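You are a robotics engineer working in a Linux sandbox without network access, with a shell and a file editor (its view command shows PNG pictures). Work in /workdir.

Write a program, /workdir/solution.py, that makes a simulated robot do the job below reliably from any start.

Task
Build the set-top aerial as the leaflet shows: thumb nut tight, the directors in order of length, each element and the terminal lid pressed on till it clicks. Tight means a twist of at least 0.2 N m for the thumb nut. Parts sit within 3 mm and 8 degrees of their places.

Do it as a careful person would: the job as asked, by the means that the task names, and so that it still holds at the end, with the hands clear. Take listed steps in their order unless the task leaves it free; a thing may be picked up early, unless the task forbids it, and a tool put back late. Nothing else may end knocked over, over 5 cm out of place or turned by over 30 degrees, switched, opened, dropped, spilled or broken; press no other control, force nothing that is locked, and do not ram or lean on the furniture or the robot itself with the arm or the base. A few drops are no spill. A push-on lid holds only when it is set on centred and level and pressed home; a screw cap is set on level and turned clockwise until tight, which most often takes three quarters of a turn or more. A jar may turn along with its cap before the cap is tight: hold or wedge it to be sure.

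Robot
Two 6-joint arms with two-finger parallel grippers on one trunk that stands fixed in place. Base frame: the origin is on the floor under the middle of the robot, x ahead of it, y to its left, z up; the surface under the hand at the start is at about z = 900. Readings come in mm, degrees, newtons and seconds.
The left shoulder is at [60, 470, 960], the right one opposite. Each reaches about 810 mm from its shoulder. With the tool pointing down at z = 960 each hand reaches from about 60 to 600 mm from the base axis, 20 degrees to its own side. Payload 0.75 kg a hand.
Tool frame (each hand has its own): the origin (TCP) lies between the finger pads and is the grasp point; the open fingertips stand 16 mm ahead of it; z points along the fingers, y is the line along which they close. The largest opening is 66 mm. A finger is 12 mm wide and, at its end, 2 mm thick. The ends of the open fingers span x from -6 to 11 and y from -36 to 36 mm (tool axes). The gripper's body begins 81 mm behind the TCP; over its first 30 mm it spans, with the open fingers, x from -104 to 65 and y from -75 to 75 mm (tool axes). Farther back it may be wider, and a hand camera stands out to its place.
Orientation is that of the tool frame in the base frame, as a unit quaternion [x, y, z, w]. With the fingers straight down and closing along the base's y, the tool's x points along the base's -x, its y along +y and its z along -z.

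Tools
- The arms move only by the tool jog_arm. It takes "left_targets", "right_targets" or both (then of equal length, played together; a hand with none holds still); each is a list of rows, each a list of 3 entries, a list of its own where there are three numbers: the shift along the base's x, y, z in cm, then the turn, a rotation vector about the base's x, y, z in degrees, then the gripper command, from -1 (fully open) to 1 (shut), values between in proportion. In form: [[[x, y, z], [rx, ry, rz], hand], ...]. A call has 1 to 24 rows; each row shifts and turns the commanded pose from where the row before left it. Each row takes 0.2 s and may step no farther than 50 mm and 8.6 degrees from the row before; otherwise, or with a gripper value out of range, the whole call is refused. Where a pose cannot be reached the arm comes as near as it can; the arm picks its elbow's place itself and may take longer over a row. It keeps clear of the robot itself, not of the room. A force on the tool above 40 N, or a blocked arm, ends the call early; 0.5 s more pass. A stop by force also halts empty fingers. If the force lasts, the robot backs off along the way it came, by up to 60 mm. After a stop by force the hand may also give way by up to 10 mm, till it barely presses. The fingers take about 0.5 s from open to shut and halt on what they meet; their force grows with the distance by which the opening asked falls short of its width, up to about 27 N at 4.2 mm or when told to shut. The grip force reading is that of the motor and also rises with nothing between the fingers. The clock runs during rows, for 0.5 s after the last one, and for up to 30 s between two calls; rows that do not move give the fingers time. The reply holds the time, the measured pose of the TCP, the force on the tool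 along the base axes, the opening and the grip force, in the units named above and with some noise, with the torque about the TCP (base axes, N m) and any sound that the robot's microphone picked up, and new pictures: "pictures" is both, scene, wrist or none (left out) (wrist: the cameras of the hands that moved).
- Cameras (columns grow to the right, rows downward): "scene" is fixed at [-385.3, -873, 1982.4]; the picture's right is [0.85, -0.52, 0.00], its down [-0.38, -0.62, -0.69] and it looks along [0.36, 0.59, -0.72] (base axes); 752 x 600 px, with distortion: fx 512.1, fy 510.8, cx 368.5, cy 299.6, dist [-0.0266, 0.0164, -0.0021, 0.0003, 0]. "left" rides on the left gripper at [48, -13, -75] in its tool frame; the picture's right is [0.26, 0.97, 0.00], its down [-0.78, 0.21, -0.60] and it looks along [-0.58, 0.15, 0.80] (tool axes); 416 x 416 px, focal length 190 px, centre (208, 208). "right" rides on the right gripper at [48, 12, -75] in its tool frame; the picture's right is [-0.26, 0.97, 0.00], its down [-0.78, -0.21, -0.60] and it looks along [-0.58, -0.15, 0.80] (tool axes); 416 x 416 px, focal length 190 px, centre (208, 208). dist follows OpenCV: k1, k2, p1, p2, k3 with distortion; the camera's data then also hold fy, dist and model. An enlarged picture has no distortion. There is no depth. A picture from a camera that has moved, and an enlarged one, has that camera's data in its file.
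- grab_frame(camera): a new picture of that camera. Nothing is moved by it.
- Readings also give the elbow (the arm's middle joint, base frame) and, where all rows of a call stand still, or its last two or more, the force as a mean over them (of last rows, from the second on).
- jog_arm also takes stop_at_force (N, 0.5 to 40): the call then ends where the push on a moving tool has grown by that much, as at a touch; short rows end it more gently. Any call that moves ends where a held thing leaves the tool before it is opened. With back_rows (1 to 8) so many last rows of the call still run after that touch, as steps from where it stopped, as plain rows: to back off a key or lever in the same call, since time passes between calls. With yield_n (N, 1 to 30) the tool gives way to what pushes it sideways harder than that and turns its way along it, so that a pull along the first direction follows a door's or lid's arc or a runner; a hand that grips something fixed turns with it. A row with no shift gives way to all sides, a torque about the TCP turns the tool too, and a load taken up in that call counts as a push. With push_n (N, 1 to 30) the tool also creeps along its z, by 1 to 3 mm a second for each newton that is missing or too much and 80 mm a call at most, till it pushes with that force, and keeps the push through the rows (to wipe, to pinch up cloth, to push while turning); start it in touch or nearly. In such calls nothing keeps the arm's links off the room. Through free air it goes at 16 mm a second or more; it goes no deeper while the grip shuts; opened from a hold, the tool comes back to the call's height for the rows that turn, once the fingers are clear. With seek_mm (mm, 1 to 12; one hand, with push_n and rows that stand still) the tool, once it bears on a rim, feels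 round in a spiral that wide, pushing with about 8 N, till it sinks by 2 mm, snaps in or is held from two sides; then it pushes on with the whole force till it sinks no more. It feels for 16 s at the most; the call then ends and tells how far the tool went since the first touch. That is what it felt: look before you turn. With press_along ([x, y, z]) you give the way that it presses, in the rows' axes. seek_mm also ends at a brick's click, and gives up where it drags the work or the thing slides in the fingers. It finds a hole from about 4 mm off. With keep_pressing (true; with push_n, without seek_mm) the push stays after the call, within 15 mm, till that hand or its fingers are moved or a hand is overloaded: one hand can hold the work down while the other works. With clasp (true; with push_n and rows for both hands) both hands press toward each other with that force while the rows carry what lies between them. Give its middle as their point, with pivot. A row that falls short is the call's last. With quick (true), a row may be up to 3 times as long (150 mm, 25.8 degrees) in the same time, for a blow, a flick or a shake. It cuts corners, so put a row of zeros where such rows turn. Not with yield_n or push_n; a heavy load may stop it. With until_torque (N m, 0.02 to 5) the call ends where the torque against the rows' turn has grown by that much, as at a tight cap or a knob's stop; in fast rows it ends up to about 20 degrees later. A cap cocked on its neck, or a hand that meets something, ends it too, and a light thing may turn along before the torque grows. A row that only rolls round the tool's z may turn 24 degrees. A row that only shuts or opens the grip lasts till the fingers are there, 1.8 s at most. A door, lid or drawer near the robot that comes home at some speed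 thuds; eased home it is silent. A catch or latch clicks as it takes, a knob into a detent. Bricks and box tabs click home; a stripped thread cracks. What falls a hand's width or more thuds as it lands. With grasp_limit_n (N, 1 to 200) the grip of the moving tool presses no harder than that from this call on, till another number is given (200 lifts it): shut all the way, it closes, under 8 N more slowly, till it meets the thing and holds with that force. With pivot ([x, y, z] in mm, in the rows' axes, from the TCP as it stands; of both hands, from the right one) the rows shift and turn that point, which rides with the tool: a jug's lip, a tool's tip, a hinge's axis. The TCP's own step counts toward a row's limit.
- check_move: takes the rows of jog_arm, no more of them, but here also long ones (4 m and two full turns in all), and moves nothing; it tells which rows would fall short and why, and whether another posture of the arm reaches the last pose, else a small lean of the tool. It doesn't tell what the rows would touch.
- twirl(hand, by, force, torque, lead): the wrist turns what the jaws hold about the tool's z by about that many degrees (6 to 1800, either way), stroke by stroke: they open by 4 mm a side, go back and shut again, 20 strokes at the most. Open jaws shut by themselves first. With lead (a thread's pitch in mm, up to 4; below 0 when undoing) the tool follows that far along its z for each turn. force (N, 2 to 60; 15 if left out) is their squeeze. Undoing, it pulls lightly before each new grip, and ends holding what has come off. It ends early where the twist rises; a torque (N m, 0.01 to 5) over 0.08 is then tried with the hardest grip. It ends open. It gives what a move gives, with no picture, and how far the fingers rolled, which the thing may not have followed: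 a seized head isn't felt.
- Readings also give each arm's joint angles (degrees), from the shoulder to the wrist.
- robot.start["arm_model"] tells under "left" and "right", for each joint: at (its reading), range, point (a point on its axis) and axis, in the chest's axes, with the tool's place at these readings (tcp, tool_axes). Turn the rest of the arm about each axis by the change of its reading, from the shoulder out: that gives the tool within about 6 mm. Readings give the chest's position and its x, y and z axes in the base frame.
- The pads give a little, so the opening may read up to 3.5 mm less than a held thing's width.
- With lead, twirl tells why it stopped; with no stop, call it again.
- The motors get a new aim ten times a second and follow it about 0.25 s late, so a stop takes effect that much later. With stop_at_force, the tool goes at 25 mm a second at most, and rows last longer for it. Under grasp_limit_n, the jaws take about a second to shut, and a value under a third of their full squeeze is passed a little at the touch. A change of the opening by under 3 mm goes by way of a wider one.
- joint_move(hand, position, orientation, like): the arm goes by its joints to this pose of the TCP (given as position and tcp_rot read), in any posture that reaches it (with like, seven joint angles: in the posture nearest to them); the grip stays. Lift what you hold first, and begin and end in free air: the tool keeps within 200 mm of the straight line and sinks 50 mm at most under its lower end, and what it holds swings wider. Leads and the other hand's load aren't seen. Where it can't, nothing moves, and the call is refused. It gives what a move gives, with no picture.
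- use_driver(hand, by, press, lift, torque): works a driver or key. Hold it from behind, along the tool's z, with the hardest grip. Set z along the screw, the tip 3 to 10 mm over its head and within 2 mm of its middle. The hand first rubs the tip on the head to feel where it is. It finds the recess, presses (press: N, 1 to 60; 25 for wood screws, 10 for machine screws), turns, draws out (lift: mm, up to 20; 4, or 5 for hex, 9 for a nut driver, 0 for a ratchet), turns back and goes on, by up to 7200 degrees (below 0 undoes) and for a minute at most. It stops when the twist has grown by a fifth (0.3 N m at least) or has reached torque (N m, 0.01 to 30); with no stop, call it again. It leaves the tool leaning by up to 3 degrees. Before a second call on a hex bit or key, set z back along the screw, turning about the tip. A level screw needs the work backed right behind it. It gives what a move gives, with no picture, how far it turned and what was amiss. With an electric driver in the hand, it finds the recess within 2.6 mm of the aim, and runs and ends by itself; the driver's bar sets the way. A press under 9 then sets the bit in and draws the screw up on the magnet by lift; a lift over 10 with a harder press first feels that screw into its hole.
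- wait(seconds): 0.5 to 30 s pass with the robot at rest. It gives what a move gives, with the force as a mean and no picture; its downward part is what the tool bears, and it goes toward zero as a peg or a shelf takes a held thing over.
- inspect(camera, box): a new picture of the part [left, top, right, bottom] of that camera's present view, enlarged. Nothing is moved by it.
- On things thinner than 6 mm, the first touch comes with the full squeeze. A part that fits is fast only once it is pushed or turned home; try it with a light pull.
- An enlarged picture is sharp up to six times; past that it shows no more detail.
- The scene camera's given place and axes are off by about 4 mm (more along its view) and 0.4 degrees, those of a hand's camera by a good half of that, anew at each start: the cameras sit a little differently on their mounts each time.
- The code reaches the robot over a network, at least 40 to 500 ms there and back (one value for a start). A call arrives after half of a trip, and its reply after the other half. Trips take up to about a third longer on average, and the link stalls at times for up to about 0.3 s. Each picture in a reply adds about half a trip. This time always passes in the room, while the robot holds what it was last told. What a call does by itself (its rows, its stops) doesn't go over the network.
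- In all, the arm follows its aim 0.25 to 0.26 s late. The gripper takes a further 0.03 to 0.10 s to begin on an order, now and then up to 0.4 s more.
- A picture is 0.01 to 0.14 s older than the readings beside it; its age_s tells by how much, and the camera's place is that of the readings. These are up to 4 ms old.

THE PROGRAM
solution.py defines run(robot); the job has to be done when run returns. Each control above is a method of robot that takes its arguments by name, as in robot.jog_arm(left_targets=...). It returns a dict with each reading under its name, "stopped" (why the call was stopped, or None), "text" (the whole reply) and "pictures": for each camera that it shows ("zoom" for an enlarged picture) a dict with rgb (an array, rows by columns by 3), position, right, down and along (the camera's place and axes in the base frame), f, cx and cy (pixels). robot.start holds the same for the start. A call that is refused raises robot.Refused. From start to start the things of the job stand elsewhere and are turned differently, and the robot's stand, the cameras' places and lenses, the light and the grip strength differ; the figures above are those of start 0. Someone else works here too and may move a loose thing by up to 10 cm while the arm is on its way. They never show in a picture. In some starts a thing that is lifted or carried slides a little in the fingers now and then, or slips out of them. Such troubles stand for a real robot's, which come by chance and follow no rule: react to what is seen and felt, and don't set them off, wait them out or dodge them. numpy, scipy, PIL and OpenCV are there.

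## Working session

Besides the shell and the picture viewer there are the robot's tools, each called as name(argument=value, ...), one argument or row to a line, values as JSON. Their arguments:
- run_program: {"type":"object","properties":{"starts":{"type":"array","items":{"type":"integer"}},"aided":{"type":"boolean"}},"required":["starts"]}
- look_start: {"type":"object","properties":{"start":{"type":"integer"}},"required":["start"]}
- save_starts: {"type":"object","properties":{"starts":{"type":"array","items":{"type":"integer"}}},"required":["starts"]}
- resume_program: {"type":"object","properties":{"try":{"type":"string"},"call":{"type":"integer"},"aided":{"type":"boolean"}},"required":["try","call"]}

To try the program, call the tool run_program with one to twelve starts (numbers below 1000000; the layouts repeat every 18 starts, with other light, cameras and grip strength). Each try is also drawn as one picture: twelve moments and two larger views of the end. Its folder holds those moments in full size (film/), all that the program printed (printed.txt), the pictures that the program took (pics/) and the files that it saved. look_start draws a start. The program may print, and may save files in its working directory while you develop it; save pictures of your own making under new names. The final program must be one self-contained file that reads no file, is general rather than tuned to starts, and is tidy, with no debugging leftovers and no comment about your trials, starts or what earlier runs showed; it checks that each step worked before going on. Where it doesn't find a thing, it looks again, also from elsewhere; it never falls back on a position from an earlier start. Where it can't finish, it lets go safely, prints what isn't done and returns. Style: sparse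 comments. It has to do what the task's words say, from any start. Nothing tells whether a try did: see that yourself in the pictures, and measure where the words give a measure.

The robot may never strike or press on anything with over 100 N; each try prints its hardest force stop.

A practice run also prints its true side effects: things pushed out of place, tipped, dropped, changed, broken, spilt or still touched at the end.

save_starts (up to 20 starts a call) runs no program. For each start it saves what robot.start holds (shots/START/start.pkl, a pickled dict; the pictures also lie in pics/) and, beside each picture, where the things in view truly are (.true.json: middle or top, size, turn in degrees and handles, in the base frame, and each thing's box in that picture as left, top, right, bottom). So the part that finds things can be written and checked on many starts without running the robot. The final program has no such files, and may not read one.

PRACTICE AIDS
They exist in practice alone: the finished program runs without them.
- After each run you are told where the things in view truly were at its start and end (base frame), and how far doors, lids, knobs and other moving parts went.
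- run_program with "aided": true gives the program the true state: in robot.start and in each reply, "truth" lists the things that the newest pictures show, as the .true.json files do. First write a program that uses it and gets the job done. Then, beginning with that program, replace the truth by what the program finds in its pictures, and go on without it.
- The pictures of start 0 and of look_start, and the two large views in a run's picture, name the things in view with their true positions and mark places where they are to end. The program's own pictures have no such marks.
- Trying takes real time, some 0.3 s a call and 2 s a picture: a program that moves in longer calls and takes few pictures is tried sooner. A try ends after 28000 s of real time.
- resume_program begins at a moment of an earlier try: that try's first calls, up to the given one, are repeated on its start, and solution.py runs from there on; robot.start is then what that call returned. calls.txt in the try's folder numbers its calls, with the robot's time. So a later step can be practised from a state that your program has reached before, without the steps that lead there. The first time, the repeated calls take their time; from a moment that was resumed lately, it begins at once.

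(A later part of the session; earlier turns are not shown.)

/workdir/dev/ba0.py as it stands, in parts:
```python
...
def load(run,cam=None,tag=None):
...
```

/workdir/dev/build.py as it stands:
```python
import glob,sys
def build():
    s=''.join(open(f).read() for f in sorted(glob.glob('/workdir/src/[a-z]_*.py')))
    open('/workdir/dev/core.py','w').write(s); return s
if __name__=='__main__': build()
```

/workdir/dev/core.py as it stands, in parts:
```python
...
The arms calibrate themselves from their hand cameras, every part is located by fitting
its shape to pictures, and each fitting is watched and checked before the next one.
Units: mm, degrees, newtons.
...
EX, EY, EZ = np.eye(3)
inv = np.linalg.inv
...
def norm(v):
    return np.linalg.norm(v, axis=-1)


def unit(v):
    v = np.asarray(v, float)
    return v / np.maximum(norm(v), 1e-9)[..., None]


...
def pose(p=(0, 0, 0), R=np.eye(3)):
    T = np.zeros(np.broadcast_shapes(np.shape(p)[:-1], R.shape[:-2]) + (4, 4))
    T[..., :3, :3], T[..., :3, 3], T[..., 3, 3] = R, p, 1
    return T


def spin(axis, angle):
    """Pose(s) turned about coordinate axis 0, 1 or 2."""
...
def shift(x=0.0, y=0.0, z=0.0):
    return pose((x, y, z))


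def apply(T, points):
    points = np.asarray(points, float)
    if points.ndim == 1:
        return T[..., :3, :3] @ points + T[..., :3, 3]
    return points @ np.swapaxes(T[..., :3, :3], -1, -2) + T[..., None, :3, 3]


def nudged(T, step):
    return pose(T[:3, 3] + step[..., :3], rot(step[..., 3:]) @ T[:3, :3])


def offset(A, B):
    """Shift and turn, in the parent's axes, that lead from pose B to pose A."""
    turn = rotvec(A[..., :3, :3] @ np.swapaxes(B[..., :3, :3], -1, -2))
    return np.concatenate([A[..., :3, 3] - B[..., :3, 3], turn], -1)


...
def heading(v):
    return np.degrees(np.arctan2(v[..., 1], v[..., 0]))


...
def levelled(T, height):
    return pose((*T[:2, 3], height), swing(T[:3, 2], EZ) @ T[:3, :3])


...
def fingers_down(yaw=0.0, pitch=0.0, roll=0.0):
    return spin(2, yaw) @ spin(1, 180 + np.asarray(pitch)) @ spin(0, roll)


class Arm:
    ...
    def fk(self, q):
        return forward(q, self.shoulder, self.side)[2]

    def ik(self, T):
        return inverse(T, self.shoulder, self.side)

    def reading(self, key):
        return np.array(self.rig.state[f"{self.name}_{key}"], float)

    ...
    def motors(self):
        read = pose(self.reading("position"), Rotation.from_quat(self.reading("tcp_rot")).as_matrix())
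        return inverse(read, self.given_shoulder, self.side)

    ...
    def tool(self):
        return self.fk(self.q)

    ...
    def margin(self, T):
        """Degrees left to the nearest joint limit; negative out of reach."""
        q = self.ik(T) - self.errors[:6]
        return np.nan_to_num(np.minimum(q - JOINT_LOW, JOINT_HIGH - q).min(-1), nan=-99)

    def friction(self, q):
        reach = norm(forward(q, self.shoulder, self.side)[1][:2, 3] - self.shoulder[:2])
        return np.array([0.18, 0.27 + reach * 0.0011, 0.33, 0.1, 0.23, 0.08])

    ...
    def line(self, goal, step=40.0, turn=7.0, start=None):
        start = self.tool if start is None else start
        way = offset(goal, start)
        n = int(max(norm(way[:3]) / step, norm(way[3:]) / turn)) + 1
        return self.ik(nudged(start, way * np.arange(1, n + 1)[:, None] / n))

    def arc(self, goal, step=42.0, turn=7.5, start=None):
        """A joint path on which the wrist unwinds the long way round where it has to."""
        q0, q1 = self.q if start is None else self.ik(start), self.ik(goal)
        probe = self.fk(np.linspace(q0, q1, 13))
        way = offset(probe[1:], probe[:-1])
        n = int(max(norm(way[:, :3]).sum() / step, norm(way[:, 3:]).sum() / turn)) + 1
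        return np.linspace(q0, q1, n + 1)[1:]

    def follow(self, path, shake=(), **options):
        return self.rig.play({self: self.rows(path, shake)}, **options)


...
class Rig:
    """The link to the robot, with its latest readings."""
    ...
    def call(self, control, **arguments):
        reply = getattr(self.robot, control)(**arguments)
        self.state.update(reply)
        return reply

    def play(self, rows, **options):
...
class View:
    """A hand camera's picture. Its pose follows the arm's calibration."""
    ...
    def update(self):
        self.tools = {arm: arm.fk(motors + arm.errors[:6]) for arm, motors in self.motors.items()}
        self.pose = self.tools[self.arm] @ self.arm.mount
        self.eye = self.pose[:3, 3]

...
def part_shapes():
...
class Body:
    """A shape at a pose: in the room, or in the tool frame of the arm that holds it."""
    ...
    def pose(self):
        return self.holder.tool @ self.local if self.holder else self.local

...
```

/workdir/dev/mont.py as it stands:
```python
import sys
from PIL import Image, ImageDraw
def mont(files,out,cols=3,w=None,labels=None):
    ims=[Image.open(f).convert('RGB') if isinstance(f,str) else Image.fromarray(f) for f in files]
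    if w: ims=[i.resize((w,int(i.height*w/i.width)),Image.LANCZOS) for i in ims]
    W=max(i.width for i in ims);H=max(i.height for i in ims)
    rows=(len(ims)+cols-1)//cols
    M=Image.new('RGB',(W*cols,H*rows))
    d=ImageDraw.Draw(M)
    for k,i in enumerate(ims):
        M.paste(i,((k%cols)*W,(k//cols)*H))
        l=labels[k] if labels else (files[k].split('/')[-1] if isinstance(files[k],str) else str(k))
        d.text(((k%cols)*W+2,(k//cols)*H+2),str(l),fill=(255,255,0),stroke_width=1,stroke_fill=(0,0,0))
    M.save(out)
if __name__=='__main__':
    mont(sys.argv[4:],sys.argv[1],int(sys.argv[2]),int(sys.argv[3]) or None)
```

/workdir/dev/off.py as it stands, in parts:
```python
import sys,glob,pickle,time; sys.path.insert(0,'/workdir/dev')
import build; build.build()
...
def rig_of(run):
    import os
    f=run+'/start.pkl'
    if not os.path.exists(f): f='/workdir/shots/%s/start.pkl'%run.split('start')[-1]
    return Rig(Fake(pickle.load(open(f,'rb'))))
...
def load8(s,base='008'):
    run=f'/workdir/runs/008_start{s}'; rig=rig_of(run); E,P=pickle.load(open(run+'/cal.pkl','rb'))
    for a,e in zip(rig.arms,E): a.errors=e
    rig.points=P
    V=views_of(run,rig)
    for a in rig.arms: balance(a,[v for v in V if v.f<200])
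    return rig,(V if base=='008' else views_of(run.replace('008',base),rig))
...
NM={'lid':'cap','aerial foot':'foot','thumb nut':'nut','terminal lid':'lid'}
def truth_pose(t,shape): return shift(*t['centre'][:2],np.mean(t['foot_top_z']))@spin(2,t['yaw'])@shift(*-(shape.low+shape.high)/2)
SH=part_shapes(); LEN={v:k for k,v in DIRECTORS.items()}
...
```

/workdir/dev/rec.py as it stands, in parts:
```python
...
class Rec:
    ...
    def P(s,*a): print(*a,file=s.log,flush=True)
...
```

View /workdir/tmp/a.png

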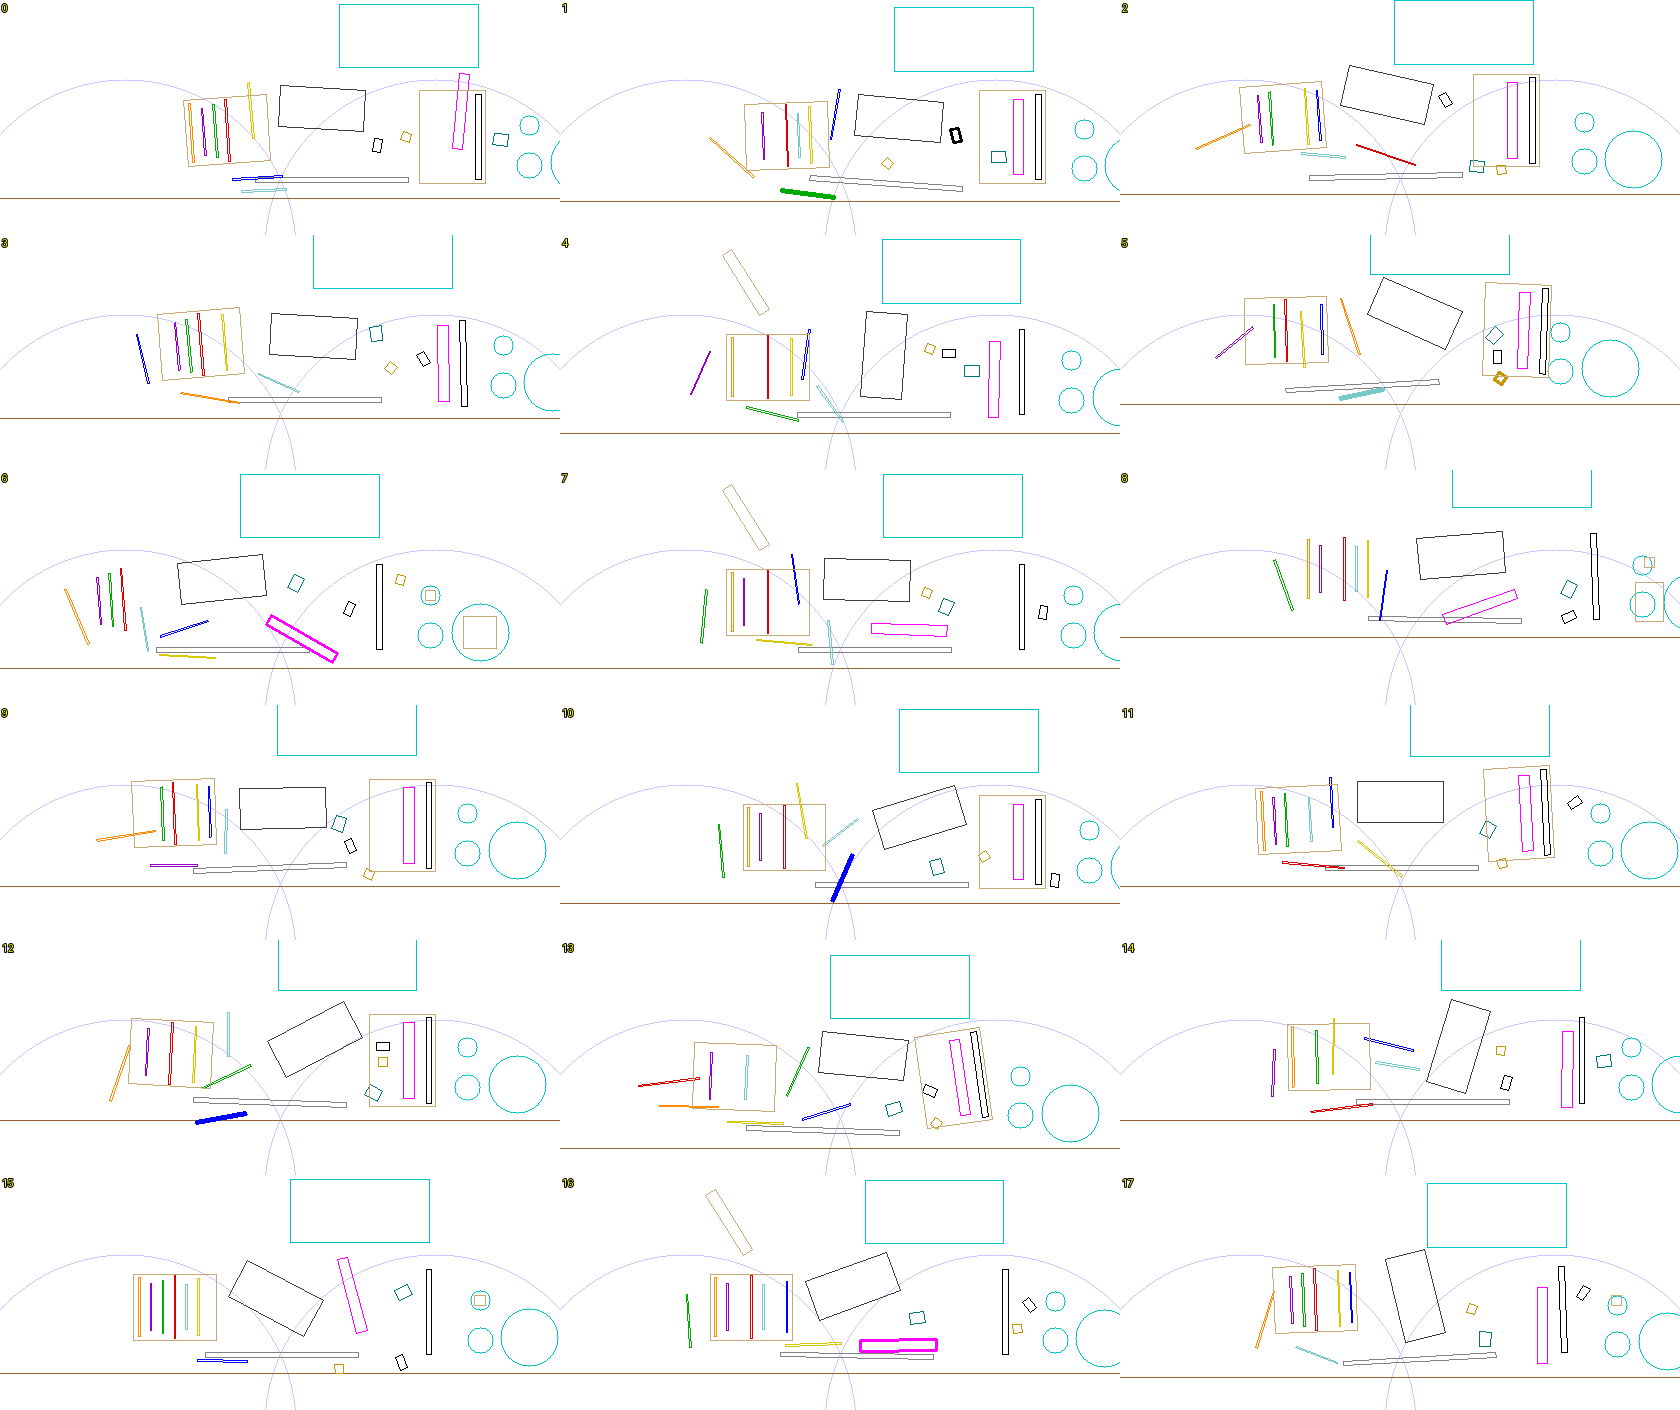

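```bash
cd /workdir; cat > dev/x.py <<'E'
import sys,pickle,os; sys.path.insert(0,'/workdir/dev')
from core import *
from rec import *
np.set_printoptions(precision=2,suppress=True,linewidth=200)
SH=part_shapes()
SHAKE=(2.2,-2,1.8,-1.6,1.4,-1.2,1,-.7,.4,0)
class X:
    def __init__(s,robot,start,resume=None):
        run=f'/workdir/runs/008_start{start}'; st=pickle.load(open(run+'/start.pkl','rb'))
        s.rb=rb=Rec(robot,last=st); now=robot.start; rb.start=st; s.rig=rig=Rig(rb); rig.state.update(now); s.P=rb.P
        pickle.dump(st,open('start.pkl','wb'))
        E,_=pickle.load(open(run+'/cal.pkl','rb'))
        tones=pickle.load(open(run+'/tones.pkl','rb'))
        for a,e,t in zip(rig.arms,E,tones): a.errors=e; a.table_tone=t
        s.B={n:Body(n,SH[n],g[0]) for n,g in pickle.load(open(run+'/gt.pkl','rb')).items()}
        s.L,s.R=rig.arms
        if resume:
            d=pickle.load(open('/workdir/runs/%s/ck_%s.pkl'%resume,'rb')); rb.n=d['n']
            for a,(sl,op) in zip(rig.arms,d['arms']): a.slack,a.opening=sl,op
            for n,(T,h) in d['B'].items(): s.B[n].local=T; s.B[n].holder=None if h is None else rig.arms[h]
    def ck(s,name):
        s.rig.call('wait',seconds=.5)
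        pickle.dump(dict(n=s.rb.n,arms=[(a.slack,a.opening) for a in s.rig.arms],B={n:(b.local,None if b.holder is None else s.rig.arms.index(b.holder)) for n,b in s.B.items()}),open(f'ck_{name}.pkl','wb')); s.P('CK',name,s.rb.n)
    def go(s,a,T,arc=True,fine=False,**o):
        assert a.margin(T)>-3,(a.ik(T))
        p=a.arc(T) if arc else a.line(T,step=o.pop('step',25))
        r=a.follow(list(p)+[p[-1]],**o)
        for i in range(2 if fine else 0):
            a.follow(a.line(T),SHAKE); e=offset(a.tool,T)
            if norm(e[:3])<.6: break
        s.P('   err',offset(a.tool,T)); return r
    def jog(s,a,d,n=1,still=0,turn=(0,0,0),**o):
        g=1-2*a.opening/66
        r=s.rig.play({a:[[list(np.array(d)/10/n),list(np.array(turn)/n),g]]*n+[[[0,0,0],[0,0,0],g]]*still},**o)
        if still: s.P('   mean',r.get(a.name+'_mean force'),'M',r[a.name+'_moment'])
        return r
    def grip(s,a,w,**o): a.opening=w; return s.jog(a,(0,0,0),2,**o)
    def zoom(s,a,p,r):
        C=a.tool@a.mount; X=apply(inv(C),p); uv=208+189.8*X[:2]/X[2]; hw=np.clip(189.8*r/X[2],30,200); u=np.clip(uv,hw,416-hw)
        return View(a,s.rig.call('inspect',camera=a.name,box=[u[0]-hw,u[1]-hw,u[0]+hw,u[1]+hw])['pictures']['zoom'])
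    def full(s,a): return View(a,s.rig.call('grab_frame',camera=a.name)['pictures'][a.name])
    def truth(s,*names):
        r=s.rig.call('grab_frame',camera='scene')
        for t in r['truth']:
            if any(n in t['name'] for n in names): s.P('   T',t['name'],max(t['size']),t['centre'],t['yaw'],t['tilt'],t['foot_top_z'])
    def fit(s,names,V,**k):
        B=[s.B[n] for n in names]; T0=[b.local for b in B]; fit(B,V,[b for b in s.B.values() if b not in B],**k)
        for b,T in zip(B,T0): s.P('   fit',b.name,offset(b.local,T),round(b.support,2),b.doubt)
    def take(s,a,n): b=s.B[n]; b.local=inv(a.tool)@b.local; b.holder=a
    def drop(s,n): b=s.B[n]; b.local=b.pose; b.holder=None
    def watch(s,a,p,az,el,dist,pitch=0):
        """camera looks at p from azimuth/elevation; p appears at row ~100"""
        best=None
        for da in(0,10,-10,20,-20,30,-30):
          for row in (70,110,160,220):
            d=spin(2,az+da)[:3,:3]@np.array([np.cos(np.radians(el)),0,np.sin(np.radians(el))])
            z=-d; x=unit(np.cross(z,EZ)); C=pose(p+d*dist,np.stack([x,np.cross(z,x),z],1))@spin(0,np.degrees(np.arctan((row-208)/190)))
            T=C@inv(a.mount)
            if a.margin(T)>3: return T
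E
python - <<'E'
import sys; sys.path.insert(0,'dev')
from off import *
for s in (0,1,2,3,4,5,6,7,8,10,13,16):
    rig,V=load8(s); pickle.dump([a.table_tone for a in rig.arms],open(f'runs/008_start{s}/tones.pkl','wb'))
E
cat > solution.py <<'E'
import sys; sys.path.insert(0,'/workdir/dev')
from x import *
def run(robot):
    x=X(robot,0); R,L,B=x.R,x.L,x.B
    f=B['foot'].pose; yaw=(heading(f[:3,0])+180)%180
    G=pose(apply(f,(0,0,36)))@fingers_down(yaw)@shift(-2)
    x.go(R,shift(z=110)@G); x.go(R,shift(z=35)@G,arc=False,fine=True); x.go(R,G,arc=False,fine=True)
    x.jog(R,(0,0,0),1,3)
    x.grip(R,0); x.take(R,'foot')
    for i in range(5): x.jog(R,(0,0,4),2,3)
    x.truth('foot'); x.full(R)
    x.jog(R,(0,0,-12),2,3)
    for i in range(4): x.jog(R,(-25,-4,0),4,3)
    x.truth('foot')
    x.jog(R,(0,0,-8),2,3); x.drop('foot'); x.grip(R,66); x.jog(R,(0,0,0),1,3)
    x.go(R,shift(z=90)@R.tool,arc=False); x.truth('foot')
    V=[x.full(R),x.zoom(R,apply(B['foot'].pose,(0,0,40)),50),x.full(L)]; x.fit(['foot'],V,reaches=(12,6,3,1.5))
    x.ck('foot')
    m=B['mast'].pose; yaw=(heading(m[:3,0])+90)%180-90
    G=pose(apply(m,(0,0,97)))@fingers_down(yaw)@shift(-2)
    x.go(R,shift(z=60)@R.tool,arc=False); x.go(R,shift(z=70)@G,fine=True); x.fit(['mast'],[x.zoom(R,B['mast'].middle,70),x.zoom(L,B['mast'].middle,80)])
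    m=B['mast'].pose; G=pose(apply(m,(0,0,97)))@fingers_down(yaw)@shift(-2)
    x.go(R,G,arc=False,fine=True); x.grip(R,0); x.take(R,'mast')
    x.go(R,shift(z=70)@G,arc=False)
    f=levelled(B['foot'].pose,B['foot'].pose[2,3]); 
    def goal(h): return max([f@spin(2,t)@shift(z=h)@inv(B['mast'].local) for t in(0,180)],key=lambda T:-abs(R.ik(T)[5]))
    x.go(R,goal(66)); x.go(R,goal(54),fine=True)
    W=x.watch(L,apply(f,(0,0,60)),100,40,260); x.P(W); x.go(L,W)
    p=apply(f,(0,0,80))
    x.fit(['mast','foot'],[x.zoom(R,p,60),x.zoom(L,p,90),x.zoom(L,apply(f,(0,0,50)),35),*V]); f=B['foot'].pose
    x.go(R,goal(50),fine=True); x.ck('above')
    x.jog(R,(0,0,-45),15,stop_at_force=12); x.P(offset(B['mast'].pose,f)); x.truth('mast')
    x.jog(R,(0,0,0),1,3)
    for i in range(4): x.jog(R,(0,0,-3),1,3); x.P(offset(B['mast'].pose,f))
    x.truth('mast')
    for i in range(7): x.jog(R,(0,0,3),1,3); x.P(offset(B['mast'].pose,f))
    x.jog(R,(0,0,0),10,push_n=15);x.P(offset(B['mast'].pose,f))
    x.jog(R,(0,0,0),1,3)
    x.drop('mast'); x.grip(R,50); x.jog(R,(0,0,0),1,3); x.jog(R,(0,0,70),3,3); x.truth('mast','foot')
    x.fit(['mast','foot'],[x.zoom(R,p,60),x.zoom(L,p,90),x.zoom(L,apply(f,(0,0,110)),35)]); x.P(offset(B['mast'].pose,B['foot'].pose))
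    x.ck('mast')
E
```

```text
(no output)
```

run_program(
  starts=[0],
  aided=true,
)

```text
start 0: the program crashed; ended at 0 s after 0 calls; force stops 0; side effects: none; picture: runs/009_start0/film.png
truly, at the start (base frame, mm): aerial foot middle [491.0, -126.0, 923.0], turned -93.0 degrees; mast middle [380.0, -294.0, 963.0], turned 172.0 degrees; boom middle [275.0, -155.0, 907.0], turned -90.0 degrees; thumb nut middle [405.0, -381.0, 907.0], turned 74.0 degrees; reflector middle [405.0, -600.0, 954.0], turned -90.0 degrees; dipole middle [482.0, -547.0, 923.0], turned -95.0 degrees; director middle [425.0, 161.0, 926.0], turned -86.0 degrees; director middle [417.0, 269.0, 926.0], turned -86.0 degrees; director middle [484.0, 90.0, 919.0], turned -85.0 degrees; director middle [422.0, 197.0, 926.0], turned -86.0 degrees; director middle [281.0, 69.0, 926.0], turned 3.0 degrees; director middle [420.0, 233.0, 926.0], turned -86.0 degrees; director middle [243.0, 50.0, 911.0], turned -177.0 degrees; terminal lid middle [397.0, -667.0, 908.0], turned 173.0 degrees; director board middle [425.0, 161.0, 912.0], turned -86.0 degrees; fittings board middle [405.0, -520.0, 915.0], turned -90.0 degrees
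truly, at the end (base frame, mm): aerial foot middle [491.0, -126.0, 923.0], turned -93.0 degrees; mast middle [380.0, -294.0, 963.0], turned 172.0 degrees; boom middle [275.0, -155.0, 907.0], turned -90.0 degrees; thumb nut middle [405.0, -381.0, 907.0], turned 74.0 degrees; reflector middle [405.0, -600.0, 954.0], turned -90.0 degrees; dipole middle [482.0, -547.0, 923.0], turned -95.0 degrees; director middle [425.0, 161.0, 926.0], turned -86.0 degrees; director middle [417.0, 269.0, 926.0], turned -86.0 degrees; director middle [484.0, 90.0, 919.0], turned -85.0 degrees; director middle [422.0, 197.0, 926.0], turned -86.0 degrees; director middle [281.0, 69.0, 926.0], turned 3.0 degrees; director middle [420.0, 233.0, 926.0], turned -86.0 degrees; director middle [243.0, 50.0, 911.0], turned -177.0 degrees; terminal lid middle [397.0, -667.0, 908.0], turned 173.0 degrees; director board middle [425.0, 161.0, 912.0], turned -86.0 degrees; fittings board middle [405.0, -520.0, 915.0], turned -90.0 degrees
Traceback (most recent call last):
  File "solution.py", line 7, in run
    x.go(R,shift(z=110)@G); x.go(R,shift(z=35)@G,arc=False,fine=True); x.go(R,G,arc=False,fine=True)
    ~~~~^^^^^^^^^^^^^^^^^^
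  File "/workdir/dev/x.py", line 25, in go
    assert a.margin(T)>-3,(a.ik(T))
           ^^^^^^^^^^^^^^
AssertionError: [38.77   nan   nan   nan   nan   nan]
```

```bash
cd /workdir; cat $(ls -d runs/* | tail -1)/log.txt
```

```text
(no output)
```

```bash
cd /workdir; sed -i 's/x.go(R,shift(z=110)@G); x.go(R,shift(z=35)/x.go(R,shift(-50,-10,130)@G); x.go(R,shift(z=35)/' solution.py; python - <<'E'
import sys; sys.path.insert(0,'dev')
from off import *
rig,V=load8(0); R=rig.arms[1]; f=pickle.load(open('runs/008_start0/gt.pkl','rb'))['foot'][0]
for yaw in(87,-93):
  G=pose(apply(f,(0,0,36)))@fingers_down(yaw)@shift(-2)
  for T in(shift(-50,-10,130)@G,shift(z=35)@G,G,shift(-100,-16,150)@G): print(R.ik(T),R.margin(T))
E
```

```text
[ 41.44  34.86  37.23   0.   107.91 -45.56] 13.16532699860825
[ 38.77  44.54  38.29   0.    97.16 -48.23] 18.209634929274763
[ 38.77  43.77  46.42   0.    89.81 -48.23] 22.085674036091305
[ 44.96  23.48  52.45   0.   104.06 -42.04] 17.01401544557355
[ 41.11  33.76  39.17  -0.   107.07 134.11] 14.007982605754037
[ 38.46  43.49  40.24  -0.    96.27 131.46] 20.153882079177663
[ 38.46  42.92  47.97  -0.    89.11 131.46] 22.934423362939654
[ 44.63  22.67  53.74  -0.   103.58 137.63] 17.493623968750825
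```

run_program(
  starts=[0],
  aided=true,
)

```text
start 0: the program ran to its end; ended at 125 s after 79 calls; force stops 0; side effects: none; picture: runs/010_start0/film.png
truly, at the start (base frame, mm): aerial foot middle [491.0, -126.0, 923.0], turned -93.0 degrees; mast middle [380.0, -294.0, 963.0], turned 172.0 degrees; boom middle [275.0, -155.0, 907.0], turned -90.0 degrees; thumb nut middle [405.0, -381.0, 907.0], turned 74.0 degrees; reflector middle [405.0, -600.0, 954.0], turned -90.0 degrees; dipole middle [482.0, -547.0, 923.0], turned -95.0 degrees; director middle [425.0, 161.0, 926.0], turned -86.0 degrees; director middle [417.0, 269.0, 926.0], turned -86.0 degrees; director middle [484.0, 90.0, 919.0], turned -85.0 degrees; director middle [422.0, 197.0, 926.0], turned -86.0 degrees; director middle [281.0, 69.0, 926.0], turned 3.0 degrees; director middle [420.0, 233.0, 926.0], turned -86.0 degrees; director middle [243.0, 50.0, 911.0], turned -177.0 degrees; terminal lid middle [397.0, -667.0, 908.0], turned 173.0 degrees; director board middle [425.0, 161.0, 912.0], turned -86.0 degrees; fittings board middle [405.0, -520.0, 915.0], turned -90.0 degrees
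truly, at the end (base frame, mm): aerial foot middle [405.0, -149.0, 923.0], turned -95.0 degrees; mast middle [405.0, -149.0, 975.0], turned -95.0 degrees; boom middle [275.0, -155.0, 907.0], turned -90.0 degrees; thumb nut middle [405.0, -381.0, 907.0], turned 74.0 degrees; reflector middle [405.0, -600.0, 954.0], turned -90.0 degrees; dipole middle [482.0, -547.0, 923.0], turned -95.0 degrees; director middle [425.0, 161.0, 926.0], turned -86.0 degrees; director middle [417.0, 269.0, 926.0], turned -86.0 degrees; director middle [484.0, 90.0, 919.0], turned -85.0 degrees; director middle [422.0, 197.0, 926.0], turned -86.0 degrees; director middle [281.0, 69.0, 926.0], turned 3.0 degrees; director middle [420.0, 233.0, 926.0], turned -86.0 degrees; director middle [243.0, 50.0, 911.0], turned -177.0 degrees; terminal lid middle [397.0, -667.0, 908.0], turned 173.0 degrees; director board middle [425.0, 161.0, 912.0], turned -86.0 degrees; cross-head screwdriver middle [726.0, 130.0, 913.0], turned 16.0 degrees
```

```bash
cd /workdir; cat $(ls -d runs/* | tail -1)/log.txt
```

```text
#1 jog_  R [443.5 -130.3 1056.4] F[-8.4 -8.5 -5.9] w66.1/0.0   
   err [ 2.11  0.63 -6.96 -0.71  1.98 -0.43]
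#2 jog_  R [490.6 -122.2 969.5] F[-2.3 -1.9 1.5] w66.1/0.2   
#3 jog_  R [488.8 -119.7 972.4] F[-1.5 -1.3 -0.1] w66.1/0.0   
#4 jog_  R [491.0 -122.2 967.7] F[-8.8 -6.3 -3.1] w66.1/0.0   
   err [-0.37 -1.22 -0.73 -0.   -0.2   0.02]
#5 jog_  R [491.7 -120.8 929.9] F[4.7 4.5 1.2] w66.1/0.1   
#6 jog_  R [490.2 -121.8 928.2] F[-3.1 -2.6 -2.5] w66.1/0.0   
#7 jog_  R [492.6 -121.8 938.9] F[-3.4 -3.7 -1.2] w66.1/0.0   
   err [ 1.24 -0.8   5.42  0.47 -0.7   0.09]
#8 jog_  R [492.7 -121.7 939.0] F[-4.0 -2.7 -0.3] w66.1/0.1   
   mean [-3.07, -2.99, -1.57] M [0.04, -0.07, 0.05]
#9 jog_  R [491.5 -121.2 938.9] F[-11.2 -8.8 -0.2] w31.6/27.2   
#10 jog_  R [491.5 -121.2 939.0] F[-9.8 -7.3 -3.4] w31.6/27.3   
   mean [-10.3, -8.02, -4.06] M [0.34, -0.42, 0.01]
#11 jog_  R [491.7 -121.1 939.3] F[-11.1 -8.9 -7.1] w31.5/27.3   
   mean [-11.02, -8.68, -7.33] M [0.39, -0.35, -0.01]
#12 jog_  R [490.8 -121.7 939.7] F[-8.8 -7.4 -6.4] w31.5/26.5   
   mean [-9.82, -7.94, -7.92] M [0.34, -0.23, -0.01]
#13 jog_  R [490.6 -122.0 940.8] F[-4.7 -3.6 -9.0] w31.5/26.8   
   mean [-5.79, -4.38, -7.85] M [0.0, -0.02, 0.0]
#14 jog_  R [491.0 -121.6 946.6] F[-7.5 -6.9 -14.5] w31.5/27.0   
   mean [-9.41, -8.0, -15.23] M [0.06, -0.08, -0.03]
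#15 grab scene    ['taken']
   T aerial foot 260.0 [492.0, -126.0, 931.0] -93.0 1 [906.0, 955.0]
#16 grab right    ['taken']
#17 jog_  R [492.4 -120.6 939.2] F[6.7 5.2 2.2] w31.5/26.6   
   mean [5.93, 4.88, 1.14] M [-0.15, -0.3, -0.04]
#18 jog_  R [476.2 -129.7 939.1] F[17.1 11.4 0.2] w31.6/26.9   
   mean [16.49, 11.3, -0.57] M [-0.11, 0.47, -0.09]
#19 jog_  R [454.2 -136.7 939.0] F[15.5 9.5 -2.0] w31.6/26.7   
   mean [15.4, 9.32, -1.75] M [-0.12, 0.49, -0.08]
#20 jog_  R [428.9 -140.3 939.1] F[14.3 9.4 -2.5] w31.6/27.1   
   mean [14.14, 8.82, -2.03] M [-0.14, 0.47, -0.03]
#21 jog_  R [403.7 -144.5 939.0] F[12.9 7.3 -3.2] w31.6/27.0   
   mean [12.84, 7.94, -3.73] M [-0.2, 0.39, -0.02]
#22 grab scene    ['taken']
   T aerial foot 260.0 [405.0, -149.0, 923.0] -95.0 0 [900.0, 946.0]
#23 jog_  R [403.4 -144.5 939.2] F[10.5 5.8 2.1] w31.6/26.5   
   mean [11.08, 5.96, 2.58] M [-0.27, 0.74, -0.01]
#24 jog_  R [394.8 -135.8 938.9] F[3.7 3.5 -0.5] w65.8/0.2   
#25 jog_  R [394.7 -135.9 939.0] F[2.9 3.0 -0.2] w65.8/0.1   
   mean [3.43, 3.7, -0.86] M [0.11, -0.12, -0.01]
#26 jog_  R [394.5 -135.7 1030.4] F[1.1 0.8 -2.2] w65.8/0.0   
   err [-0.29  0.14  1.39  0.01  0.   -0.05]
#27 grab scene    ['taken']
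   T aerial foot 260.0 [405.0, -149.0, 923.0] -95.0 0 [900.0, 946.0]
#28 grab right    ['taken']
#29 insp right    
#30 grab left    ['taken']
   fit foot [ 0.35  0.23  0.6  -0.01  0.24 -0.53] 0.67 [0.34 0.34 0.41 0.19 0.2  0.14]
#31 wait   {'seconds': 0.5}  
CK foot 31
#32 jog_  R [396.7 -133.1 1091.0] F[-6.8 -7.0 -5.6] w65.8/0.1   
   err [ 1.98  2.55 -0.37  0.08  0.08  0.03]
#33 jog_  R [380.8 -293.2 1068.9] F[5.9 3.8 3.5] w65.8/0.0   
#34 jog_  R [381.2 -294.2 1064.4] F[0.0 -0.6 -1.1] w65.8/0.1   
#35 jog_  R [380.3 -291.4 1066.8] F[-1.5 -0.1 -2.6] w65.8/0.1   
   err [-1.01  1.18  0.26  0.12 -0.01  0.02]
#36 insp right    
#37 insp left    
   fit mast [-0.21 -0.29 -0.3  -0.2   0.46  0.34] 0.58 [0.67 0.76 1.26 0.36 0.39 0.52]
#38 jog_  R [381.3 -292.8 996.5] F[0.0 0.5 3.0] w65.8/0.1   
#39 jog_  R [381.5 -293.6 996.3] F[-2.4 -0.8 -2.0] w65.8/0.0   
#40 jog_  R [381.5 -293.0 996.5] F[-2.5 -1.3 -2.0] w65.8/0.0   
   err [-0.32 -0.42  0.26  0.23 -0.13 -0.12]
#41 jog_  R [381.6 -292.9 996.6] F[-0.5 -0.1 0.0] w22.8/27.1   
#42 jog_  R [382.4 -291.4 1065.5] F[0.6 -0.6 -3.0] w22.8/27.2   
   err [ 0.52  1.14 -0.73  0.12 -0.01 -0.09]
#43 jog_  R [403.5 -142.0 1055.5] F[-6.5 -5.2 -4.4] w22.8/27.1   
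   err [-0.82  2.47 -6.03  0.08  2.86  0.12]
#44 jog_  R [406.4 -145.8 1050.1] F[8.9 8.0 3.0] w22.8/27.1   
#45 jog_  R [404.8 -144.5 1050.4] F[-1.8 -2.6 -2.5] w22.8/27.5   
#46 jog_  R [404.9 -144.2 1043.3] F[4.1 3.4 0.4] w22.8/26.8   
   err [ 0.58  0.26 -6.35 -0.45  0.37 -0.08]
[[  -0.15   -0.98    0.13  375.83]
 [  -0.65   -0.     -0.76   19.17]
 [   0.75   -0.19   -0.64 1043.96]
 [   0.      0.      0.      1.  ]]
#47 jog_  L [375.3 21.4 1034.5] F[5.3 -7.1 -0.2] w65.9/0.0   
   err [ 0.22  0.82 -5.62  1.17 -0.08  0.98]
#48 insp right    
#49 insp left    
#50 insp left    
   fit mast [ 0.05  0.58 -0.82 -0.7  -0.14  0.14] 0.46 [0.33 0.24 0.33 0.1  0.19 0.31]
   fit foot [-0.1   0.11  0.23  0.3  -0.05  0.12] 0.66 [0.22 0.25 0.22 0.11 0.12 0.1 ]
#51 jog_  R [403.4 -145.0 1049.4] F[8.2 8.0 3.1] w22.8/26.7   
#52 jog_  R [403.1 -143.8 1042.7] F[3.6 4.6 1.0] w22.8/26.8   
#53 jog_  R [403.2 -144.3 1047.1] F[-1.0 -2.0 -1.7] w22.8/26.7   
   err [-0.2  -0.38  1.97  0.05  0.16 -0.09]
#54 wait   {'seconds': 0.5}  
CK above 54
#55 jog_  R [403.2 -144.0 1008.3] F[5.4 4.7 8.7] w22.8/27.2 {'stop_at_force': 12}  
[ 0.48  0.69 13.11  0.43 -0.43  0.05]
#56 grab scene    ['taken']
   T mast 126.0 [404.0, -149.0, 975.0] -95.0 0 [912.0, 1038.0]
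#57 jog_  R [403.3 -144.0 1008.3] F[4.6 4.9 8.1] w22.8/27.0   
   mean [4.55, 4.64, 8.18] M [-0.19, 0.25, 0.01]
#58 jog_  R [403.3 -143.9 1008.3] F[3.8 4.1 11.2] w22.8/26.9   
   mean [4.05, 4.27, 10.54] M [-0.26, 0.29, 0.02]
[ 1.15  1.31 13.08  0.74 -0.77 -0.03]
#59 jog_  R [403.5 -143.5 1008.2] F[3.1 3.1 12.6] w22.8/26.9   
   mean [3.4, 3.31, 12.78] M [-0.2, 0.28, -0.02]
[ 1.79  2.1  12.96  0.97 -1.02  0.13]
#60 jog_  R [403.7 -142.9 1008.2] F[1.9 3.4 14.6] w22.8/27.1   
   mean [2.63, 2.69, 14.64] M [-0.17, 0.3, 0.04]
[ 2.42  3.08 12.95  1.2  -1.28  0.13]
#61 jog_  R [403.6 -143.0 1008.1] F[1.0 2.4 16.9] w22.8/26.6   
   mean [2.59, 2.02, 16.36] M [-0.22, 0.26, 0.0]
[ 2.89  3.5  12.83  1.51 -1.62  0.13]
#62 grab scene    ['taken']
   T mast 126.0 [405.0, -149.0, 975.0] -95.0 0 [912.0, 1038.0]
#63 jog_  R [403.5 -143.0 1008.2] F[-1.7 -2.2 8.6] w22.8/26.8   
   mean [-1.39, -1.04, 10.19] M [0.09, -0.05, -0.03]
[ 2.79  3.5  12.93  1.51 -1.62  0.13]
#64 jog_  R [403.3 -143.8 1008.1] F[-0.7 -0.1 6.0] w22.8/26.9   
   mean [0.31, 0.04, 6.58] M [0.17, -0.2, 0.01]
[ 2.44  2.57 12.83  1.43 -1.53  0.13]
#65 jog_  R [402.7 -144.2 1008.1] F[-2.0 -2.3 0.9] w22.8/27.5   
   mean [-2.5, -2.65, 0.85] M [0.27, -0.2, 0.01]
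[ 1.41  1.79 12.84  1.2  -1.28  0.13]
#66 jog_  R [402.7 -144.3 1008.1] F[-3.2 -2.5 -1.1] w22.8/26.8   
   mean [-3.23, -2.88, -1.57] M [0.27, -0.25, 0.05]
[ 1.11  1.15 12.86  0.88 -1.1   0.13]
#67 jog_  R [402.5 -144.9 1008.9] F[-3.6 -4.2 -3.7] w22.8/27.0   
   mean [-3.87, -4.16, -4.37] M [0.25, -0.21, 0.03]
[ 0.06  0.05 13.69  0.58 -0.6   0.05]
#68 jog_  R [402.5 -145.2 1011.0] F[-3.2 -3.1 -4.1] w22.8/27.2   
   mean [-3.49, -3.74, -4.46] M [0.23, -0.26, 0.04]
[-0.09 -0.38 15.8   0.51 -0.51  0.05]
#69 jog_  R [402.4 -145.1 1014.8] F[-4.6 -6.2 -4.4] w22.8/27.1   
   mean [-4.43, -4.87, -4.07] M [0.18, -0.17, 0.03]
[-0.19 -0.28 19.6   0.51 -0.51  0.05]
#70 jog_  R [404.3 -143.1 1007.7] F[-1.2 -0.8 15.2] w22.8/27.2 {'push_n': 15}  
[ 3.87  3.66 12.43  1.66 -1.79  0.13]
#71 jog_  R [404.3 -143.1 1007.7] F[-1.0 -0.9 16.3] w22.8/27.0   
   mean [-0.7, -1.29, 15.62] M [-0.16, 0.19, 0.04]
#72 jog_  R [404.2 -143.4 1008.0] F[-1.0 -1.8 -0.9] w50.0/0.1   
#73 jog_  R [404.2 -143.4 1008.0] F[-1.2 -1.1 -1.4] w50.0/0.2   
   mean [-1.05, -1.42, -0.94] M [0.18, -0.13, 0.0]
#74 jog_  R [402.8 -143.0 1063.0] F[-6.9 -6.2 -4.1] w50.0/0.0   
   mean [-6.13, -5.84, -3.59] M [0.11, -0.12, 0.0]
#75 grab scene    ['taken']
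   T aerial foot 260.0 [405.0, -149.0, 923.0] -95.0 0 [900.0, 946.0]
   T mast 126.0 [405.0, -149.0, 975.0] -95.0 0 [912.0, 1038.0]
#76 insp right    
#77 insp left    
#78 insp left    
   fit mast [-3.9  -1.99  0.32 -1.18  1.93  0.  ] 0.62 [0.48 1.56 0.37 0.9  0.26 0.34]
   fit foot [ 0.23 -0.44 -0.61 -0.07 -0.17 -0.  ] 0.68 [0.29 0.34 0.25 0.07 0.12 0.08]
[-0.26  2.11 13.36  0.56  0.31  0.13]
#79 wait   {'seconds': 0.5}  
CK mast 79
```

```bash
cd /workdir; cat > dev/cmd.py <<'E'
from off import *
run=sys.argv[1]; rig=rig_of(run); f=open(run+'/calls.pkl','rb'); lo,hi=map(int,sys.argv[2:4])
C={a:a.fk(a.motors) for a in rig.arms}; t0=0
while 1:
    try: n,name,k,r=pickle.load(f)
    except EOFError: break
    rig.state.update(r)
    for a in rig.arms:
        if a.name+'_targets' in k:
            for row in k[a.name+'_targets']: C[a]=nudged(C[a],np.r_[np.array(row[0])*10,row[1]])
            if lo<=n<=hi: print(n,a.name[0],len(k[a.name+'_targets']),'%.1fs'%(r['time']-t0),a.motors.round(0),a.motors-a.ik(C[a]),offset(a.fk(a.motors),C[a])[:3])
    t0=rig.state['time']
E
mv dev/cmd.py dev/cmds.py; python dev/cmds.py runs/010_start0 0 56
```

```text
1 r 13 3.2s [ 41.  38.  34.   1. 110. -45.] [-0.22  1.99 -3.29  0.92  2.53  0.38] [-0.15  1.22 -1.39]
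2 r 6 1.9s [ 39.  43.  40.   0.  95. -49.] [-0.37  0.63 -1.22  1.19  1.65 -0.32] [-1.96 -0.84  0.14]
3 r 11 2.8s [ 39.  45.  37.  -0.  97. -48.] [-0.31  1.56 -2.33  1.17  2.43 -0.3 ] [-1.92 -0.14 -3.07]
4 r 11 3.1s [ 39.  44.  40.  -0.  95. -48.] [-0.33  0.87 -0.91  1.04  1.55 -0.39] [-2.29 -1.36 -3.79]
5 r 3 1.3s [ 39.  44.  46.  -0.  89. -48.] [-0.41  1.13 -1.48  1.    1.84 -0.6 ] [-1.03 -1.5  -3.23]
6 r 11 2.8s [ 39.  44.  46.  -0.  89. -48.] [-0.36  1.8  -0.97  1.13  1.77 -0.39] [ -3.04  -1.93 -12.54]
7 r 11 2.9s [ 39.  43.  47.  -0.  88. -48.] [-0.48  0.97 -0.49  1.06  1.29 -0.6 ] [-1.78 -2.73 -7.06]
8 r 4 1.4s [ 39.  43.  47.  -0.  88. -48.] [-0.48  1.02 -0.6   1.06  1.35 -0.6 ] [-1.68 -2.63 -6.96]
9 r 2 1.3s [ 39.  43.  47.  -0.  88. -48.] [-0.36  0.95 -0.45  1.04  1.39 -0.48] [-2.88 -2.13 -7.06]
10 r 5 1.7s [ 39.  43.  46.  -0.  89. -48.] [-0.35  1.32 -0.38  1.02  1.3  -0.53] [ -2.88  -2.13 -10.96]
11 r 5 1.6s [ 39.  44.  45.  -0.  90. -48.] [-0.34  2.02 -0.97  0.97  1.75 -0.51] [ -2.68  -2.03 -14.66]
12 r 5 1.7s [ 39.  44.  44.  -0.  91. -48.] [-0.36  2.01 -0.27  1.06  1.42 -0.51] [ -3.58  -2.63 -18.26]
13 r 5 1.6s [ 39.  44.  44.  -0.  91. -48.] [-0.36  2.09  0.12  1.04  1.16 -0.5 ] [ -3.78  -2.93 -21.16]
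14 r 5 1.7s [ 39.  44.  43.  -0.  92. -48.] [-0.36  1.98 -0.02  1.06  1.18 -0.49] [ -3.38  -2.53 -19.36]
17 r 5 2.1s [ 39.  45.  44.  -0.  91. -48.] [-0.34  2.45 -1.75  0.96  2.21 -0.43] [ -1.98  -1.53 -14.76]
18 r 7 2.1s [ 39.  38.  56.  -0.  84. -46.] [-1.42  2.2  -1.1   1.11  0.76 -0.31] [  6.82  -6.63 -14.86]
19 r 7 2.0s [ 40.  33.  65.  -1.  81. -45.] [-1.88  2.31 -1.13  0.93  0.86 -0.33] [  9.82  -9.63 -14.96]
20 r 7 2.1s [ 42.  28.  73.  -1.  78. -44.] [-1.89  2.18 -0.78  0.89  0.61 -0.78] [  9.52  -9.23 -14.86]
21 r 7 2.1s [ 44.  24.  79.  -1.  75. -42.] [-1.95  2.19 -0.63  0.85  0.65 -0.62] [  9.32  -9.43 -14.96]
23 r 5 1.9s [ 44.  24.  80.  -1.  74. -42.] [-1.92  1.32 -0.84  0.85  1.04 -0.78] [ 9.02 -9.43 -6.76]
24 r 2 1.2s [ 45.  24.  80.  -1.  74. -42.] [-0.53  1.32 -0.78  1.06  0.99 -0.82] [ 0.42 -0.73 -7.06]
25 r 4 1.5s [ 45.  24.  80.  -1.  74. -42.] [-0.53  1.29 -0.74  1.06  0.99 -0.82] [ 0.32 -0.83 -6.96]
26 r 5 1.7s [ 45.  22.  66.  -1.  91. -42.] [-0.49  1.68 -0.28  1.01  0.88 -0.36] [  0.46  -0.34 -12.6 ]
32 r 4 1.5s [ 45.  25.  49.  -1. 104. -42.] [-0.5   0.84 -1.37  1.15  1.26 -0.13] [ 0.39  0.05 -0.2 ]
33 r 14 3.5s [29.  1. 87. -1. 91. 37.] [-0.08  1.   -0.67  0.25  0.39 -0.35] [ 2.24  1.66 -2.89]
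34 r 11 2.8s [29.  1. 88. -0. 90. 37.] [-0.35  0.35  0.04  0.12  0.05 -0.39] [ 1.16 -1.4  -2.46]
35 r 11 2.9s [29.  1. 88. -0. 90. 37.] [-0.16  0.25  0.12  0.23  0.01 -0.22] [ 0.15 -0.21 -2.19]
38 r 4 1.9s [ 29.   2. 100.  -0.  77.  37.] [ 0.08 -0.67  0.05  0.23 -0.12 -0.11] [-0.8   1.02  4.07]
39 r 11 2.9s [ 29.   2. 100.  -0.  78.  37.] [-0.17  0.16  0.15  0.03  0.18 -0.33] [-0.59 -1.42 -1.85]
40 r 11 2.9s [ 29.   2. 100.   0.  77.  37.] [-0.28 -0.08  0.4   0.17 -0.05 -0.35] [-0.91 -1.85 -1.58]
41 r 2 1.4s [ 29.   2. 100.   0.  77.  37.] [-0.27 -0.06  0.35  0.17 -0.03 -0.35] [-0.81 -1.75 -1.48]
42 r 4 1.5s [29.  1. 88. -0. 90. 37.] [-0.39  0.64  0.73  0.37 -0.44 -0.16] [ 0.88 -0.88 -7.96]
43 r 14 3.4s [ 43.  25.  55.   2. 100. -42.] [-0.35  0.52 -0.52  0.98  1.06  0.07] [-1.33 -0.67 -1.53]
44 r 2 1.1s [ 43.  23.  60.   0.  96. -42.] [-0.67  2.13 -1.35  1.23  1.52 -0.49] [  2.34   0.43 -10.64]
45 r 11 2.9s [ 43.  23.  60.   0.  96. -41.] [-0.5   1.28 -1.05  1.04  1.16 -0.43] [ 1.05  0.3  -5.15]
46 r 11 2.8s [ 43.  23.  61.   0.  95. -41.] [-0.49  1.74 -0.56  0.96  0.79 -0.35] [  1.62   0.56 -11.54]
47 l 16 3.9s [ 46.  14.  90.  41.  42. 108.] [ 0.63  0.83 -0.1  -2.5  -0.35  2.32] [ -0.31  -1.1  -10.46]
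51 r 2 1.9s [ 43.  22.  62.  -0.  94. -42.] [-0.89  1.9  -0.85  1.33  0.99 -0.83] [  3.4   -0.51 -11.32]
52 r 11 2.8s [ 44.  23.  62.  -1.  94. -41.] [-0.59  1.43 -0.57  1.04  0.91 -0.66] [ 1.37 -0.47 -8.99]
53 r 11 2.9s [ 44.  22.  61.  -0.  95. -41.] [-0.67  1.44 -0.96  1.18  1.38 -0.64] [ 1.18 -0.86 -7.02]
55 r 15 3.6s [ 44.  22.  70.  -0.  86. -41.] [-0.59  0.99 -1.43  1.06  1.6  -0.9 ] [ 1.18 -0.56 -0.82]
```

```bash
cd /workdir; cat runs/007_start9/solution.py | head -50; cat > solution.py <<'E'
import sys; sys.path.insert(0,'/workdir/dev')
from x import *
def run(robot):
    rb=Rec(robot); rig=Rig(rb); pickle.dump(robot.start,open('start.pkl','wb')); rng=np.random.default_rng(int(os.getcwd().split('start')[-1])); D=[]; C={}
    for a in rig.arms:
        T=shift(300,a.side*400,1150)@fingers_down(); C[a]=T
        rig.call('joint_move',hand=a.name,position=list(T[:3,3]),orientation=[0,1,0,0])
    def move(Q,tag,still=0):
        rows={}; q0={a:(a.ik(C[a]),a.motors) for a in Q}
        for a,q in Q.items():
            rows[a]=[]
            for p in list(a.arc(a.fk(q),start=C[a]))+[q]*still:
                s=offset(a.fk(p),C[a]); C[a]=a.fk(p); n=int(max(norm(s[:3])/49,norm(s[3:])/8.5))+1; rows[a]+=[[list(s[:3]/10/n),list(s[3:]/n),-1]]*n
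        rig.play(rows)
        for a in Q: D.append((a.side,tag,*q0[a],a.ik(C[a]),a.motors,a.reading('contact_force'),a.reading('moment')))
    for k in range(14):
        Q={}
        for a in rig.arms:
            while 1:
                r=rng.uniform(260,510); az=np.radians(rng.uniform(10,40)); T=shift(60+r*np.cos(az),a.side*(470-r*np.sin(az)),1090)@fingers_down(rng.uniform(-90,90))
                if a.margin(T)>5 and abs(T[1,3])>150: break
            Q[a]=a.ik(T)
        move(Q,'far')
        move({a:a.ik(shift(z=-25)@C[a]) for a in rig.arms},'down')
        for i in range(3):
            s={a:rng.choice([-1,1],6) for a in rig.arms}
            move({a:a.ik(C[a])+s[a]*a.friction(a.q)*rng.uniform(1.6,2.4,6) for a in rig.arms},'rev')
            for j in range(2): move({a:a.ik(C[a])+s[a]*rng.uniform(0.03,.3,6) for a in rig.arms},'step')
    pickle.dump(D,open('D.pkl','wb'))
E
```

```text
import sys; sys.path.insert(0,'/workdir/dev'); sys.path.insert(0,'/workdir/src')
from base0 import Rec,Arm,down,pickle
from a_geom import *
def run(robot):
    rb=Rec(robot); R=Arm(rb,'right'); sh=np.array([60,-470,960.]); rng=np.random.default_rng(0); out=[]
    ik=lambda T:inverse(T,sh,-1); fk=lambda q:forward(q,sh,-1)[2]
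    def send(qs,tag,**k):
        rows=[];q0=ik(R.read());T0=R.read()
        prev=T0
        for dq in qs:
            T=fk(q0+dq); o=offset(T,prev); prev=T; rows.append([list(o[:3]/10),list(o[3:]),-1])
        r=rb.jog_arm(right_targets=rows,**k); R.cmd=R.read()
        out.append(dict(tag=tag,dq=np.array(qs),q0=q0,q1=ik(R.read()),T0=T0,T1=R.read(),F=r.get('right_mean force',r['right_contact_force']),M=r['right_moment'],goal=goal))
        return ik(R.read())-q0
    D=np.array([.2,.45,.3,.3,.3,.3])
    for P in ([300,-330,1060],[300,-60,1060]):
        R.go(pose(P,down(10))); base=R.read(); goal=base
        for sg in (1,-1,1):
            for i in range(9): send([np.full(6,.2*sg)],'sweep')
        s=np.ones(6)
        for i in range(8):
            goal=pose(rng.normal(0,2,3))@base
            for k in range(4):
                e=ik(goal)-ik(R.read()); sn=np.where(np.abs(e)>.04,np.sign(e),s); c=e+D*(sn-s)
                m=send([c,c],'hyst%d'%k); s=np.clip(s+(c-m)/D,-1,1)
        for i in range(8):
            goal=pose(rng.normal(0,2,3))@base
            for k in range(3):
                e=ik(goal)-ik(R.read())
                send([e+D*a for a in (2.2,-2,1.8,-1.6,1.4,-1.2,1,-.8,.6,-.4,0)],'dith%d'%k)
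    pickle.dump(out,open('fric.pkl','wb'))
```

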